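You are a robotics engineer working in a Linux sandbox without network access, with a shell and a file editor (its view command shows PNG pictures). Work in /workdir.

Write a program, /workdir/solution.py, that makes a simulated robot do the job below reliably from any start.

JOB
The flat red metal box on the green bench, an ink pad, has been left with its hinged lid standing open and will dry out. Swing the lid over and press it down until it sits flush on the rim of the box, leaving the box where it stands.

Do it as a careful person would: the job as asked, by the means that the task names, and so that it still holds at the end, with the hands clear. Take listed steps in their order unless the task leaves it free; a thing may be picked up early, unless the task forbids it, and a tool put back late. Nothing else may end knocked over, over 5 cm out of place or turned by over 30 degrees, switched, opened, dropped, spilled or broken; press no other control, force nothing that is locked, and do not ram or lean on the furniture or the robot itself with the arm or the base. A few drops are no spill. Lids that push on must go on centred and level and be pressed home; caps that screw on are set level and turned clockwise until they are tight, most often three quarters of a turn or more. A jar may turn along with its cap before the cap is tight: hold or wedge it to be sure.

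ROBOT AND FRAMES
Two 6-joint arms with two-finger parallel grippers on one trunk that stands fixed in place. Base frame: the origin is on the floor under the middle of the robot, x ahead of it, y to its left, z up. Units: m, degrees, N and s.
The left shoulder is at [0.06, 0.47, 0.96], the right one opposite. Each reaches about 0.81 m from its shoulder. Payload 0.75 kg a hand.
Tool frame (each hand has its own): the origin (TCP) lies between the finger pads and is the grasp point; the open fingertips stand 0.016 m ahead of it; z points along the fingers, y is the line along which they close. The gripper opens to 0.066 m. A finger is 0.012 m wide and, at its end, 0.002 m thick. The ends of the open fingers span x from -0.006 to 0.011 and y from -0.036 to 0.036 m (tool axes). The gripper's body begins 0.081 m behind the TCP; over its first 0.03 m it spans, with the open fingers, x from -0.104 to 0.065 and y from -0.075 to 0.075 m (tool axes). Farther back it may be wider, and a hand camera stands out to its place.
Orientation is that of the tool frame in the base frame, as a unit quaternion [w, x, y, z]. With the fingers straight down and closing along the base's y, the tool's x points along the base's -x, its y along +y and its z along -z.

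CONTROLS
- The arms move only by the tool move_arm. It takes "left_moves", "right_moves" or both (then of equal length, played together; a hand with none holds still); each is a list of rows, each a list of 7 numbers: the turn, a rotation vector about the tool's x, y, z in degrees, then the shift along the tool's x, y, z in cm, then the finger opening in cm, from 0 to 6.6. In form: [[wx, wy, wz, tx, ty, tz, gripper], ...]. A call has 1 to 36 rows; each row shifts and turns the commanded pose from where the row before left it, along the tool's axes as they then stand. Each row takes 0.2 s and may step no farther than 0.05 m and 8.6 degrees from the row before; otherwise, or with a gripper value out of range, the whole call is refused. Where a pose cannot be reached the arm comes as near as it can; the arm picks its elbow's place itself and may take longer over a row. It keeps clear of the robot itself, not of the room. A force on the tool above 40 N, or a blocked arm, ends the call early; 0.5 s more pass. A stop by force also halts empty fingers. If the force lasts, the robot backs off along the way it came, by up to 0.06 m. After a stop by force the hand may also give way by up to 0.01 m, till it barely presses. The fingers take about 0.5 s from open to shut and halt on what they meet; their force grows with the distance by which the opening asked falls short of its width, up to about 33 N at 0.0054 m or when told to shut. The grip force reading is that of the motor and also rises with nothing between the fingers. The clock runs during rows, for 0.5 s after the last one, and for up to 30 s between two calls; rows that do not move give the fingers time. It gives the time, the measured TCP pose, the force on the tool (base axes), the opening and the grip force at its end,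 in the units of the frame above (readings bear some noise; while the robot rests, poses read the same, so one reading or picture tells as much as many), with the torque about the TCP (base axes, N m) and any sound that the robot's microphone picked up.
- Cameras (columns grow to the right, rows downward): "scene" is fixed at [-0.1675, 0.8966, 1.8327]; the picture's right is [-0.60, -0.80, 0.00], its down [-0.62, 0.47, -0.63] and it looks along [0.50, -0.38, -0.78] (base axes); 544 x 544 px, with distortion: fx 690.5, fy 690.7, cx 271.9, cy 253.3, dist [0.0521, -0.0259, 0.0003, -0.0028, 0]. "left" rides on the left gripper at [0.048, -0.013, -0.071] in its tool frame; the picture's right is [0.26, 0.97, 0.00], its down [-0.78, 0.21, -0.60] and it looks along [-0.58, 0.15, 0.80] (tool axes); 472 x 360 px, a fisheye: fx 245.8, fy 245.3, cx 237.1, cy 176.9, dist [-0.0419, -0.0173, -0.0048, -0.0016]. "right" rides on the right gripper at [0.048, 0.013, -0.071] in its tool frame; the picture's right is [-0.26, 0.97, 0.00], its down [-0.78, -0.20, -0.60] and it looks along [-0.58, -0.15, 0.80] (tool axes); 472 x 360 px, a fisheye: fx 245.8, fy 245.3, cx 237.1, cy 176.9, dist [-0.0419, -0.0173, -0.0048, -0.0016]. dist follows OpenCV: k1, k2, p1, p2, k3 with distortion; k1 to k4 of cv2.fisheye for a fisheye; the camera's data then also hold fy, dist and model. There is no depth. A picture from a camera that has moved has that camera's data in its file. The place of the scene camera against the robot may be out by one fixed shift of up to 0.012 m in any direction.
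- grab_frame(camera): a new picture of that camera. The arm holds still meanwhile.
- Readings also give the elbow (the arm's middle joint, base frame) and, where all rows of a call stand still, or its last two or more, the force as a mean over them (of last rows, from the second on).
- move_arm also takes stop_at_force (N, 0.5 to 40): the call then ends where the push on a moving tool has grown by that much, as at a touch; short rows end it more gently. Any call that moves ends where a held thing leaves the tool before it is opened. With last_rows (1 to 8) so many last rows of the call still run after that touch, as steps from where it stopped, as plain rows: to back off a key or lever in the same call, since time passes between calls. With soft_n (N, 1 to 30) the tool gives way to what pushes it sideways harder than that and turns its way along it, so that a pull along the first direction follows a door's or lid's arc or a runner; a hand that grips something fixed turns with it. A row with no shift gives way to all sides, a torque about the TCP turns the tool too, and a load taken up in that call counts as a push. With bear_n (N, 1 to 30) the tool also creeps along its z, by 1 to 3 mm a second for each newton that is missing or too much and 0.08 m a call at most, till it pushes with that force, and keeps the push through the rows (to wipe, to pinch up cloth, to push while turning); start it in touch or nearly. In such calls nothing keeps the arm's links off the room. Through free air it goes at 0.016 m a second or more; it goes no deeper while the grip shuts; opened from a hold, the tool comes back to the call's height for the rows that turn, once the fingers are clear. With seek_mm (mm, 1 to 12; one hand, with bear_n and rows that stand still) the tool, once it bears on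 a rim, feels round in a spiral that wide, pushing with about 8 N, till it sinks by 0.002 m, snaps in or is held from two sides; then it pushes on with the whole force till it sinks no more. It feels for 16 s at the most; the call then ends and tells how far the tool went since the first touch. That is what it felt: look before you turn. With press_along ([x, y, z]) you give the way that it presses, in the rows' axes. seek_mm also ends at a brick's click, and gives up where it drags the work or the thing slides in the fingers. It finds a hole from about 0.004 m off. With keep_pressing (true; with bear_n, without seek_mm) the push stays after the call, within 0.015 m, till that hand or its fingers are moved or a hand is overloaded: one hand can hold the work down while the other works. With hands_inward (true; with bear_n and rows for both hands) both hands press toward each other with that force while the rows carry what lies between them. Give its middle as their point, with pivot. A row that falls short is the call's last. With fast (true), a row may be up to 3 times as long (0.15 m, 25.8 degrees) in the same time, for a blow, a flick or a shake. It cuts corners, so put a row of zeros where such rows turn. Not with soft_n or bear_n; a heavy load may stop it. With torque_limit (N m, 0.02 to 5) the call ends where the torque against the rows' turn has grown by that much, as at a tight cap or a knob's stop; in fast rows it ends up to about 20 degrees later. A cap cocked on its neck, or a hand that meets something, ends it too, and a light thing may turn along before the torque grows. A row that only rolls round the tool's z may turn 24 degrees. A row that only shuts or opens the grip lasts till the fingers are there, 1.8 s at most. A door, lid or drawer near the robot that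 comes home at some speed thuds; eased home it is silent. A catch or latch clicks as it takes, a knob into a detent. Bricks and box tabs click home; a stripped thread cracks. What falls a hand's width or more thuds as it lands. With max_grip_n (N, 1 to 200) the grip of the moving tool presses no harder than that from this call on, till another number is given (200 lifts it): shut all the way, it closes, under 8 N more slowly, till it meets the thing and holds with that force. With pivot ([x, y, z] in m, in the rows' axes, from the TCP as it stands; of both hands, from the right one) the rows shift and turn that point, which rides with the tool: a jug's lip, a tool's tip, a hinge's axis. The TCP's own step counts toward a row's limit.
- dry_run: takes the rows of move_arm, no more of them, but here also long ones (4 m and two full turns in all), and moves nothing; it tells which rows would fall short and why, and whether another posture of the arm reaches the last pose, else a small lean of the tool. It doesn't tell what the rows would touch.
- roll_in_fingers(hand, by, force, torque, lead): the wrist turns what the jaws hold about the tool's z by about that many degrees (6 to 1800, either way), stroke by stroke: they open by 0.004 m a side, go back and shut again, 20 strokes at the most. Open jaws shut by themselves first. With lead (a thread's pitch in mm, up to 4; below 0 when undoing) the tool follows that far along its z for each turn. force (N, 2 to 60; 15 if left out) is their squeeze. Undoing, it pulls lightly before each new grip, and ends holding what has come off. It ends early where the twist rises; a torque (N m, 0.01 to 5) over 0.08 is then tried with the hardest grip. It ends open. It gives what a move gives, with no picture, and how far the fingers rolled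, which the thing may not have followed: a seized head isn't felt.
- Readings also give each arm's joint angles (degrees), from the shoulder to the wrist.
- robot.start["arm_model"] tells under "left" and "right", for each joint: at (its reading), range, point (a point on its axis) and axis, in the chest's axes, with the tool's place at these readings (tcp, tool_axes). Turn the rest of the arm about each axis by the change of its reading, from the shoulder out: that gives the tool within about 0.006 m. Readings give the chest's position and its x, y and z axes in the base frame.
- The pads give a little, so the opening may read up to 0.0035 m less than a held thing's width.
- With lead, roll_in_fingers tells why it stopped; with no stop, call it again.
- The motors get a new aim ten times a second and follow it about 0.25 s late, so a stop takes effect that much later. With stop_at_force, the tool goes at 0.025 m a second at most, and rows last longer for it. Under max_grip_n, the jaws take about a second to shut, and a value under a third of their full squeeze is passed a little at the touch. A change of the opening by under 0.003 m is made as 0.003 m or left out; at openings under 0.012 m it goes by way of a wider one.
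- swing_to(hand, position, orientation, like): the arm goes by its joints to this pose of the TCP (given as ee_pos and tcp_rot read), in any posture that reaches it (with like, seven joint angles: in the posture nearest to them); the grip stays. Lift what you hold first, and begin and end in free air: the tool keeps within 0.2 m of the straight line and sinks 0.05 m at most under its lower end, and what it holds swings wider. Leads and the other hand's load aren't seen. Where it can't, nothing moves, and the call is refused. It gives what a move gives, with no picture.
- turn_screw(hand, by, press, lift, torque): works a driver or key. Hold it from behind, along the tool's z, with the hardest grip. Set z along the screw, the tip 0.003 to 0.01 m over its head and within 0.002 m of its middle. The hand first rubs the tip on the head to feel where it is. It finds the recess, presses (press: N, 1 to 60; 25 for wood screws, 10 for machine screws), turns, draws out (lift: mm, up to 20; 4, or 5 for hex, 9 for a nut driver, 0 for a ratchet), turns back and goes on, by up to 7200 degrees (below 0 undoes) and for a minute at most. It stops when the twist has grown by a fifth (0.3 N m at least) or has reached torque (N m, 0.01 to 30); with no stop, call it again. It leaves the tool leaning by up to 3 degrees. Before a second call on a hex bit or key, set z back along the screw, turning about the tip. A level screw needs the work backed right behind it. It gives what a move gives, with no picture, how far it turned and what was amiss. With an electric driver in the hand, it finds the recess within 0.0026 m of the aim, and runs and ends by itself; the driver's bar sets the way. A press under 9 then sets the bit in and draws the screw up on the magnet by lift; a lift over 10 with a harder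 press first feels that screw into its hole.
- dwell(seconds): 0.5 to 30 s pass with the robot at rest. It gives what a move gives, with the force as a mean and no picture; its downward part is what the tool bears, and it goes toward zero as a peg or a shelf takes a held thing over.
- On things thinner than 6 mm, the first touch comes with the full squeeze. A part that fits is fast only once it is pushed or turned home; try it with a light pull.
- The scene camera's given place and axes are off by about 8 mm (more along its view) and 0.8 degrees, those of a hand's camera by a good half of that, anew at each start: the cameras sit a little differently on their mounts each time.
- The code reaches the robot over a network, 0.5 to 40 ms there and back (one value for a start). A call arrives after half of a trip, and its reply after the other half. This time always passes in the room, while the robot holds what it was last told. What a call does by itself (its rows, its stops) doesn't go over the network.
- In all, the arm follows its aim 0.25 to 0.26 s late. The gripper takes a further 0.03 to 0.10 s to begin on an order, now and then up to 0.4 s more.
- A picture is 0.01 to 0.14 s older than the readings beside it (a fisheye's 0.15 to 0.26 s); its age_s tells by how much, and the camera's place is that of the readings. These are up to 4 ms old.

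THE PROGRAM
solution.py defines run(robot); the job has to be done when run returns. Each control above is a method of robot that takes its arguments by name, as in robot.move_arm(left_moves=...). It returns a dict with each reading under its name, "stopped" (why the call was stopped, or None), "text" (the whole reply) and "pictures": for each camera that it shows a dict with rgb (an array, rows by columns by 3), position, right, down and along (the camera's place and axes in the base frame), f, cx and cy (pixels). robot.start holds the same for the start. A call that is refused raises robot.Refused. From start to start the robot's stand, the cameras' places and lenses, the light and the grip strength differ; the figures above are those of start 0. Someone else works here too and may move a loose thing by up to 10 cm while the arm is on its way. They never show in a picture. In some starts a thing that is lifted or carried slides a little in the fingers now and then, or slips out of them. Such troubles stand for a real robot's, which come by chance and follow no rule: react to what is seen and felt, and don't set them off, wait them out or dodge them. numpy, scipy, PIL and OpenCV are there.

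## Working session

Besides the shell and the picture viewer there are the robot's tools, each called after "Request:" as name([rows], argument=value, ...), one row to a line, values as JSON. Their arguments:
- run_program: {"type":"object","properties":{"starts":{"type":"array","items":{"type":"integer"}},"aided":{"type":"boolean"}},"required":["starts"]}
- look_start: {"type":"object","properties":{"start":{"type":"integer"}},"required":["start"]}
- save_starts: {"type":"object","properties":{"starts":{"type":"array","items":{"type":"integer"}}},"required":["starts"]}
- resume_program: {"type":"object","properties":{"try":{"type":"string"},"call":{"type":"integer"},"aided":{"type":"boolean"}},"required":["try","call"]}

Start 0 reads:
t: 0.0
left_ee_pos: [0.3747, 0.4207, 1.0231]
left_tcp_rot: [-0.005, 0.001, 1.0, 0.001]
left_force: [-0.1, 0.9, -0.3]
left_torque: [-0.05, 0.0, -0.01]
left_width: 0.066
left_grip_force: 0.1
left_joint angles: [8.9, -6.8, 0.0, 104.8, 0.0, 82.6, 8.8]
left_elbow: [0.0841, 0.466, 1.265]
right_ee_pos: [0.2847, 0.0504, 0.942]
right_tcp_rot: [-0.002, 0.0, 1.0, -0.007]
right_force: [-0.5, -1.2, -0.1]
right_torque: [0.0, -0.01, -0.02]
right_width: 0.066
right_grip_force: 0.1
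right_joint angles: [66.6, 52.1, 0.0, 29.4, 0.0, 99.4, 66.5]
right_elbow: [0.1679, -0.219, 1.097]
chest position: [-0.0001, -0.0001, 0.96]
chest axes: [[1.0, -0.0001, 0.0], [0.0001, 1.0, 0.0], [0.0, 0.0, 1.0]]
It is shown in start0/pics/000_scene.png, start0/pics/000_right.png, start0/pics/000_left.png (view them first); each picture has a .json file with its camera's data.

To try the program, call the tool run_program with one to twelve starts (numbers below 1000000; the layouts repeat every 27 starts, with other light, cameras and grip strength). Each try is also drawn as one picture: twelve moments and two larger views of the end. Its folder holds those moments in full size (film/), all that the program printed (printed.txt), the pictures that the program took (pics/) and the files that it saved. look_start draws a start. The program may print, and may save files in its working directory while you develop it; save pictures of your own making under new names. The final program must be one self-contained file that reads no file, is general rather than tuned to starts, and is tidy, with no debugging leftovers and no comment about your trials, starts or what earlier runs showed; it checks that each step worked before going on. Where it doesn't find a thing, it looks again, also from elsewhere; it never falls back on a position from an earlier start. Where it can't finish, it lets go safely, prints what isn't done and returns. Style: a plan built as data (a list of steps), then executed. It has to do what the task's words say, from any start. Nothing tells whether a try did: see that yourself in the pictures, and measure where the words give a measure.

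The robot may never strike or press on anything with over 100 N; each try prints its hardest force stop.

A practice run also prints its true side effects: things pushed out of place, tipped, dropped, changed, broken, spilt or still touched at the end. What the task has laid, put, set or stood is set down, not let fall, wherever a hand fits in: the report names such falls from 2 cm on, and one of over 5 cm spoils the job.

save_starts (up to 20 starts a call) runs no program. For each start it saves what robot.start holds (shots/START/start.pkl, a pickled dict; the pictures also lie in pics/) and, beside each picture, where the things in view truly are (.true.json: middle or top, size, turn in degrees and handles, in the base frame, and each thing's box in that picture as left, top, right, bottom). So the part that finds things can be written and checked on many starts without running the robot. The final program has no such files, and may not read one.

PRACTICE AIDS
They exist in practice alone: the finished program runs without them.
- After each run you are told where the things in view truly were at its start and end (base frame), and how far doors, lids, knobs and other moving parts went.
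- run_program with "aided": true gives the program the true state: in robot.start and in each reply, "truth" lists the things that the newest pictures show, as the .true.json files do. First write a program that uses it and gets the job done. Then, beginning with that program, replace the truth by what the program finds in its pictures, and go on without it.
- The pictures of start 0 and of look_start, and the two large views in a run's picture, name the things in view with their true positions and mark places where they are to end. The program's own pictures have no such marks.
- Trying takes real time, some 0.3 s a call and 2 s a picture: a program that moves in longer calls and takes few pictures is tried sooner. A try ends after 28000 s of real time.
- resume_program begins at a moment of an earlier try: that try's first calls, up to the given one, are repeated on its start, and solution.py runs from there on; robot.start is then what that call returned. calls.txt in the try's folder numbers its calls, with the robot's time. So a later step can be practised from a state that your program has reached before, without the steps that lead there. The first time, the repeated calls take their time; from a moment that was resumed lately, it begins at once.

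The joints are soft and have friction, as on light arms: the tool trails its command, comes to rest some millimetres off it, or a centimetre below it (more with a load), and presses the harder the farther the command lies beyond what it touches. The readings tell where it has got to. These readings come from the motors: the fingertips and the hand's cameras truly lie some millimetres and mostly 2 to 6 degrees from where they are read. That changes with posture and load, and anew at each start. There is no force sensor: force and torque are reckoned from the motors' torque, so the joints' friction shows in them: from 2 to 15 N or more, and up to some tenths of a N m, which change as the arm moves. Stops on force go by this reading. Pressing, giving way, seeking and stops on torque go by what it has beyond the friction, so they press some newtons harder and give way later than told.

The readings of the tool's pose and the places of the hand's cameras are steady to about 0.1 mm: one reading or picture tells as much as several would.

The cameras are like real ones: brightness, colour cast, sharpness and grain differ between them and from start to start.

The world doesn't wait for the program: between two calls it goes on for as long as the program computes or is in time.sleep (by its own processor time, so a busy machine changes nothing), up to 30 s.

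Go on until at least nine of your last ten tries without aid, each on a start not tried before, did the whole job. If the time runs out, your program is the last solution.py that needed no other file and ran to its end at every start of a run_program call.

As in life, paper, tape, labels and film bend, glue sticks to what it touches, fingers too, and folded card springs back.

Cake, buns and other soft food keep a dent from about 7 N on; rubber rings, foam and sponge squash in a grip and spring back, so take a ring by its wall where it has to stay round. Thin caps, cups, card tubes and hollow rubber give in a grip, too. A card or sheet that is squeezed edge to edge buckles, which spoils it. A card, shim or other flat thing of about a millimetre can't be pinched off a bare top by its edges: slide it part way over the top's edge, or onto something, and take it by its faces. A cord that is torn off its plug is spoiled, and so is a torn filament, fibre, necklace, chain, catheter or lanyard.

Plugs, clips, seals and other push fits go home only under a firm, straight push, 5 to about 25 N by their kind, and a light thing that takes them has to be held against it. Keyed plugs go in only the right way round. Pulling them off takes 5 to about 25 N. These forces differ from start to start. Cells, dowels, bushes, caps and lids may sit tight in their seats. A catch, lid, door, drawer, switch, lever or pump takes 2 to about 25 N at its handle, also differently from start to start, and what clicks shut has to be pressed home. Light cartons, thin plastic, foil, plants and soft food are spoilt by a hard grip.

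```bash
cd /workdir; ls -laR . | head -50; cat start0/pics/*.json; nproc; python3 -c "import cv2,scipy,numpy,sys;print(cv2.__version__,scipy.__version__,numpy.__version__,sys.version)"
```

```text
.:
total 16
drwxr-xr-x  4 agent agent 4096 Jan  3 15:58 .
drwxr-xr-x 22 root  root  4096 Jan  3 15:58 ..
drwxr-xr-x  2 agent agent 4096 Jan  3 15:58 pics
drwxr-xr-x  3 agent agent 4096 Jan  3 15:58 start0

./pics:
total 8
drwxr-xr-x 2 agent agent 4096 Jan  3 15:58 .
drwxr-xr-x 4 agent agent 4096 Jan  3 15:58 ..

./start0:
total 12
drwxr-xr-x 3 agent agent 4096 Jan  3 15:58 .
drwxr-xr-x 4 agent agent 4096 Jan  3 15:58 ..
drwxr-xr-x 2 agent agent 4096 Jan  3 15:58 pics

./start0/pics:
total 900
drwxr-xr-x 2 agent agent   4096 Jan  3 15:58 .
drwxr-xr-x 3 agent agent   4096 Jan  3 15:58 ..
-rw-r--r-- 1 agent agent    277 Jan  1  1970 000_left.json
-rw-r--r-- 1 agent agent 259020 Jan  1  1970 000_left.png
-rw-r--r-- 1 agent agent    278 Jan  1  1970 000_right.json
-rw-r--r-- 1 agent agent 215140 Jan  1  1970 000_right.png
-rw-r--r-- 1 agent agent    278 Jan  1  1970 000_scene.json
-rw-r--r-- 1 agent agent 418109 Jan  1  1970 000_scene.png
{"position": [0.3276, 0.4085, 1.0949], "right": [-0.2555, 0.9668, 0.0055], "down": [0.7825, 0.2035, 0.5884], "along": [0.5678, 0.1546, -0.8085], "f": 245.8, "cx": 237.1, "cy": 176.9, "fy": 245.3, "dist": [-0.0419, -0.0173, -0.0048, -0.0016], "model": "fisheye", "age_s": 0.184}{"position": [0.2377, 0.0643, 1.0134], "right": [0.2544, 0.967, -0.0141], "down": [0.7797, -0.1964, 0.5946], "along": [0.5722, -0.1621, -0.8039], "f": 245.8, "cx": 237.1, "cy": 176.9, "fy": 245.3, "dist": [-0.0419, -0.0173, -0.0048, -0.0016], "model": "fisheye", "age_s": 0.189}{"position": [-0.1675, 0.8966, 1.8327], "right": [-0.6002, -0.7999, 0.0], "down": [-0.6215, 0.4663,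 -0.6295], "along": [0.5035, -0.3778, -0.777], "f": 690.5, "cx": 271.9, "cy": 253.3, "fy": 690.7, "dist": [0.0521, -0.0259, 0.0003, -0.0028, 0], "model": "radial", "age_s": 0.094}2
4.12.0 1.16.1 2.3.5 3.13.15 (main, Aug  5 2026, 12:25:43) [GCC 15.3.0]
```

View /workdir/start0/pics/000_scene.png

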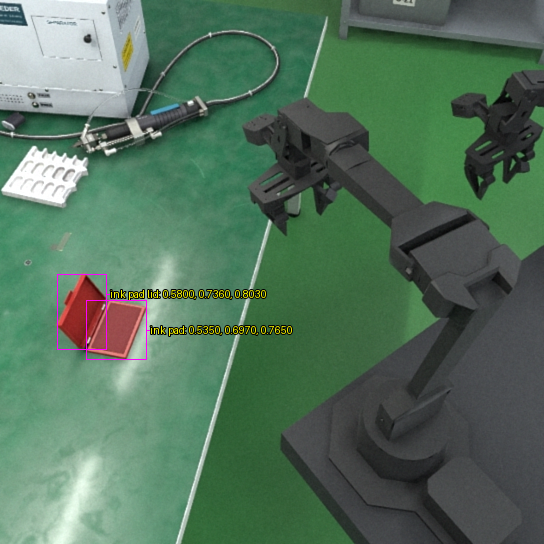

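View /workdir/start0/pics/000_right.png

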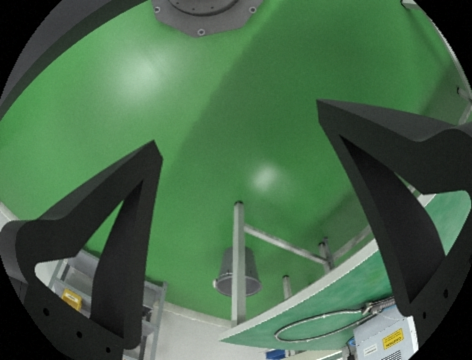

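View /workdir/start0/pics/000_left.png

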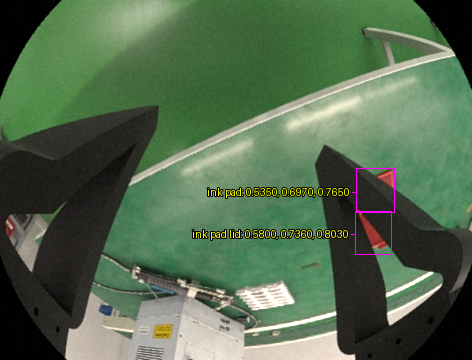

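Request:
save_starts(starts=[0,1,2,3,4,5,6,7,8,9,10,11,12,13,14,15,16,17,18,19])

```text
shots/0: start.pkl, pics/000_scene.true.json, pics/000_right.true.json, pics/000_left.true.json
shots/1: start.pkl, pics/000_scene.true.json, pics/000_right.true.json, pics/000_left.true.json
shots/2: start.pkl, pics/000_scene.true.json, pics/000_right.true.json, pics/000_left.true.json
shots/3: start.pkl, pics/000_scene.true.json, pics/000_right.true.json, pics/000_left.true.json
shots/4: start.pkl, pics/000_scene.true.json, pics/000_right.true.json, pics/000_left.true.json
shots/5: start.pkl, pics/000_scene.true.json, pics/000_right.true.json, pics/000_left.true.json
shots/6: start.pkl, pics/000_scene.true.json, pics/000_right.true.json, pics/000_left.true.json
shots/7: start.pkl, pics/000_scene.true.json, pics/000_right.true.json, pics/000_left.true.json
shots/8: start.pkl, pics/000_scene.true.json, pics/000_right.true.json, pics/000_left.true.json
shots/9: start.pkl, pics/000_scene.true.json, pics/000_right.true.json, pics/000_left.true.json
shots/10: start.pkl, pics/000_scene.true.json, pics/000_right.true.json, pics/000_left.true.json
shots/11: start.pkl, pics/000_scene.true.json, pics/000_right.true.json, pics/000_left.true.json
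shots/12: start.pkl, pics/000_scene.true.json, pics/000_right.true.json, pics/000_left.true.json
shots/13: start.pkl, pics/000_scene.true.json, pics/000_right.true.json, pics/000_left.true.json
shots/14: start.pkl, pics/000_scene.true.json, pics/000_right.true.json, pics/000_left.true.json
shots/15: start.pkl, pics/000_scene.true.json, pics/000_right.true.json, pics/000_left.true.json
shots/16: start.pkl, pics/000_scene.true.json, pics/000_right.true.json, pics/000_left.true.json
shots/17: start.pkl, pics/000_scene.true.json, pics/000_right.true.json, pics/000_left.true.json
shots/18: start.pkl, pics/000_scene.true.json, pics/000_right.true.json, pics/000_left.true.json
shots/19: start.pkl, pics/000_scene.true.json, pics/000_right.true.json, pics/000_left.true.json
```

Request:
save_starts(starts=[20,21,22,23,24,25,26,27,28,29,30,31,32,33,34,35,36,37,38,39])

```text
shots/20: start.pkl, pics/000_scene.true.json, pics/000_right.true.json, pics/000_left.true.json
shots/21: start.pkl, pics/000_scene.true.json, pics/000_right.true.json, pics/000_left.true.json
shots/22: start.pkl, pics/000_scene.true.json, pics/000_right.true.json, pics/000_left.true.json
shots/23: start.pkl, pics/000_scene.true.json, pics/000_right.true.json, pics/000_left.true.json
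shots/24: start.pkl, pics/000_scene.true.json, pics/000_right.true.json, pics/000_left.true.json
shots/25: start.pkl, pics/000_scene.true.json, pics/000_right.true.json, pics/000_left.true.json
shots/26: start.pkl, pics/000_scene.true.json, pics/000_right.true.json, pics/000_left.true.json
shots/27: start.pkl, pics/000_scene.true.json, pics/000_right.true.json, pics/000_left.true.json
shots/28: start.pkl, pics/000_scene.true.json, pics/000_right.true.json, pics/000_left.true.json
shots/29: start.pkl, pics/000_scene.true.json, pics/000_right.true.json, pics/000_left.true.json
shots/30: start.pkl, pics/000_scene.true.json, pics/000_right.true.json, pics/000_left.true.json
shots/31: start.pkl, pics/000_scene.true.json, pics/000_right.true.json, pics/000_left.true.json
shots/32: start.pkl, pics/000_scene.true.json, pics/000_right.true.json, pics/000_left.true.json
shots/33: start.pkl, pics/000_scene.true.json, pics/000_right.true.json, pics/000_left.true.json
shots/34: start.pkl, pics/000_scene.true.json, pics/000_right.true.json, pics/000_left.true.json
shots/35: start.pkl, pics/000_scene.true.json, pics/000_right.true.json, pics/000_left.true.json
shots/36: start.pkl, pics/000_scene.true.json, pics/000_right.true.json, pics/000_left.true.json
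shots/37: start.pkl, pics/000_scene.true.json, pics/000_right.true.json, pics/000_left.true.json
shots/38: start.pkl, pics/000_scene.true.json, pics/000_right.true.json, pics/000_left.true.json
shots/39: start.pkl, pics/000_scene.true.json, pics/000_right.true.json, pics/000_left.true.json
```

```bash
cd /workdir; ls shots/0 shots/0/pics; cat shots/0/pics/000_scene.true.json; echo; python3 -c "
import pickle,numpy as np
s=pickle.load(open('shots/0/start.pkl','rb'))
def show(d,i=0):
    for k,v in d.items():
        if isinstance(v,dict): print(' '*i,k,':');show(v,i+2)
        elif isinstance(v,np.ndarray): print(' '*i,k,v.shape,v.dtype, v if v.size<10 else '')
        else: print(' '*i,k,repr(v)[:1500])
show(s)
"
```

```text
shots/0:
pics
start.pkl

shots/0/pics:
000_left.json
000_left.png
000_left.true.json
000_right.json
000_right.png
000_right.true.json
000_scene.json
000_scene.png
000_scene.true.json
{"time_s": 0.0, "things": [{"name": "ink pad lid", "centre": [0.58, 0.736, 0.803], "handles": [[0.591, 0.745, 0.839]], "moves": "turns", "axis": [-0.65, 0.76, 0.0], "pivot": [0.564, 0.722, 0.768], "now": 110.4, "shut_open": [0.0, 120.0], "box": [57, 274, 106, 349]}, {"name": "ink pad", "centre": [0.535, 0.697, 0.765], "size": [0.11, 0.072, 0.01], "yaw": -49.0, "tilt": 0, "foot_top_z": [0.76, 0.769], "box": [86, 300, 146, 359]}]}
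 stopped None
 text 't: 0.0\nleft_ee_pos: [0.3747, 0.4207, 1.0231]\nleft_tcp_rot: [-0.005, 0.001, 1.0, 0.001]\nleft_force: [-0.1, 0.9, -0.3]\nleft_torque: [-0.05, 0.0, -0.01]\nleft_width: 0.066\nleft_grip_force: 0.1\nleft_joint angles: [8.9, -6.8, 0.0, 104.8, 0.0, 82.6, 8.8]\nleft_elbow: [0.0841, 0.466, 1.265]\nright_ee_pos: [0.2847, 0.0504, 0.942]\nright_tcp_rot: [-0.002, 0.0, 1.0, -0.007]\nright_force: [-0.5, -1.2, -0.1]\nright_torque: [0.0, -0.01, -0.02]\nright_width: 0.066\nright_grip_force: 0.1\nright_joint angles: [66.6, 52.1, 0.0, 29.4, 0.0, 99.4, 66.5]\nright_elbow: [0.1679, -0.219, 1.097]\nchest position: [-0.0001, -0.0001, 0.96]\nchest axes: [[1.0, -0.0001, 0.0], [0.0001, 1.0, 0.0], [0.0, 0.0, 1.0]]'
 t 0.0
 left_ee_pos [0.3747, 0.4207, 1.0231]
 left_tcp_rot [-0.005, 0.001, 1.0, 0.001]
 left_force [-0.1, 0.9, -0.3]
 left_torque [-0.05, 0.0, -0.01]
 left_width 0.066
 left_grip_force 0.1
 left_joint angles [8.9, -6.8, 0.0, 104.8, 0.0, 82.6, 8.8]
 left_elbow [0.0841, 0.466, 1.265]
 right_ee_pos [0.2847, 0.0504, 0.942]
 right_tcp_rot [-0.002, 0.0, 1.0, -0.007]
 right_force [-0.5, -1.2, -0.1]
 right_torque [0.0, -0.01, -0.02]
 right_width 0.066
 right_grip_force 0.1
 right_joint angles [66.6, 52.1, 0.0, 29.4, 0.0, 99.4, 66.5]
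 right_elbow [0.1679, -0.219, 1.097]
 chest position [-0.0001, -0.0001, 0.96]
 chest axes [[1.0, -0.0001, 0.0], [0.0001, 1.0, 0.0], [0.0, 0.0, 1.0]]
 pictures :
   scene :
     position (3,) float64 [-0.1675  0.8966  1.8327]
     right (3,) float64 [-0.6002 -0.7999  0.    ]
     down (3,) float64 [-0.6215  0.4663 -0.6295]
     along (3,) float64 [ 0.5035 -0.3778 -0.777 ]
     f 690.5
     cx 271.9
     cy 253.3
     fy 690.7
     dist (5,) float64 [ 0.0521 -0.0259  0.0003 -0.0028  0.    ]
     model 'radial'
     age_s 0.094
     rgb (544, 544, 3) uint8 
   right :
     position (3,) float64 [0.2377 0.0643 1.0134]
     right (3,) float64 [ 0.2544  0.967  -0.0141]
     down (3,) float64 [ 0.7797 -0.1964  0.5946]
     along (3,) float64 [ 0.5722 -0.1621 -0.8039]
     f 245.8
     cx 237.1
     cy 176.9
     fy 245.3
     dist (4,) float64 [-0.0419 -0.0173 -0.0048 -0.0016]
     model 'fisheye'
     age_s 0.189
     rgb (360, 472, 3) uint8 
   left :
     position (3,) float64 [0.3276 0.4085 1.0949]
     right (3,) float64 [-0.2555  0.9668  0.0055]
     down (3,) float64 [0.7825 0.2035 0.5884]
     along (3,) float64 [ 0.5678  0.1546 -0.8085]
     f 245.8
     cx 237.1
     cy 176.9
     fy 245.3
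     dist (4,) float64 [-0.0419 -0.0173 -0.0048 -0.0016]
     model 'fisheye'
     age_s 0.184
     rgb (360, 472, 3) uint8 
 arm_model :
   left :
     at [8.88, -6.77, 0.0, 104.83, 0.03, 82.63, 8.77]
     range [[-175.0, 175.0], [-104.0, 70.0], [0.0, 0.0], [2.0, 178.0], [-175.0, 175.0], [-105.0, 126.0], [-175.0, 175.0]]
     point [[0.06, 0.47, -0.048], [0.06, 0.47, 0.0], [0.06, 0.47, 0.0], [0.0835, 0.4663, 0.3049], [0.2791, 0.4358, 0.2769], [0.377, 0.4205, 0.2629], [0.3757, 0.4206, 0.1581]]
     axis [[0.0, 0.0, -1.0], [0.1544, 0.988, 0.0], [0.0, 0.0, 0.0], [0.1544, 0.988, 0.0], [-0.9783, 0.1528, 0.1402], [0.1543, 0.988, -0.0006], [0.012, -0.0013, 0.9999]]
     slides [False, False, False, False, False, False, False]
     tcp [0.3746, 0.4207, 0.0631]
     tool_axes [[-0.9999, 0.001, 0.0112], [0.001, 1.0, 0.0013], [-0.0112, 0.0013, -0.9999]]
   right :
     at [66.64, 52.06, 0.0, 29.42, 0.03, 99.42, 66.55]
     range [[-175.0, 175.0], [-104.0, 70.0], [0.0, 0.0], [2.0, 178.0], [-175.0, 175.0], [-105.0, 126.0], [-175.0, 175.0]]
     point [[0.06, -0.47, -0.0481], [0.06, -0.47, 0.0], [0.06, -0.47, 0.0], [0.1683, -0.2192, 0.1375], [0.2467, -0.0376, 0.1671], [0.286, 0.0532, 0.182], [0.2853, 0.0517, 0.0772]]
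     axis [[0.0, 0.0, 1.0], [-0.918, 0.3965, 0.0], [0.0, 0.0, 0.0], [-0.918, 0.3965, 0.0], [0.3921, 0.9079, 0.1482], [-0.9181, 0.3964, 0.0005], [-0.0067, -0.0141, -0.9999]]
     slides [False, False, False, False, False, False, False]
     tcp [0.2847, 0.0504, -0.0178]
     tool_axes [[-1.0, -0.0009, 0.0059], [-0.001, 0.9999, -0.0141], [-0.0059, -0.0141, -0.9999]]
```

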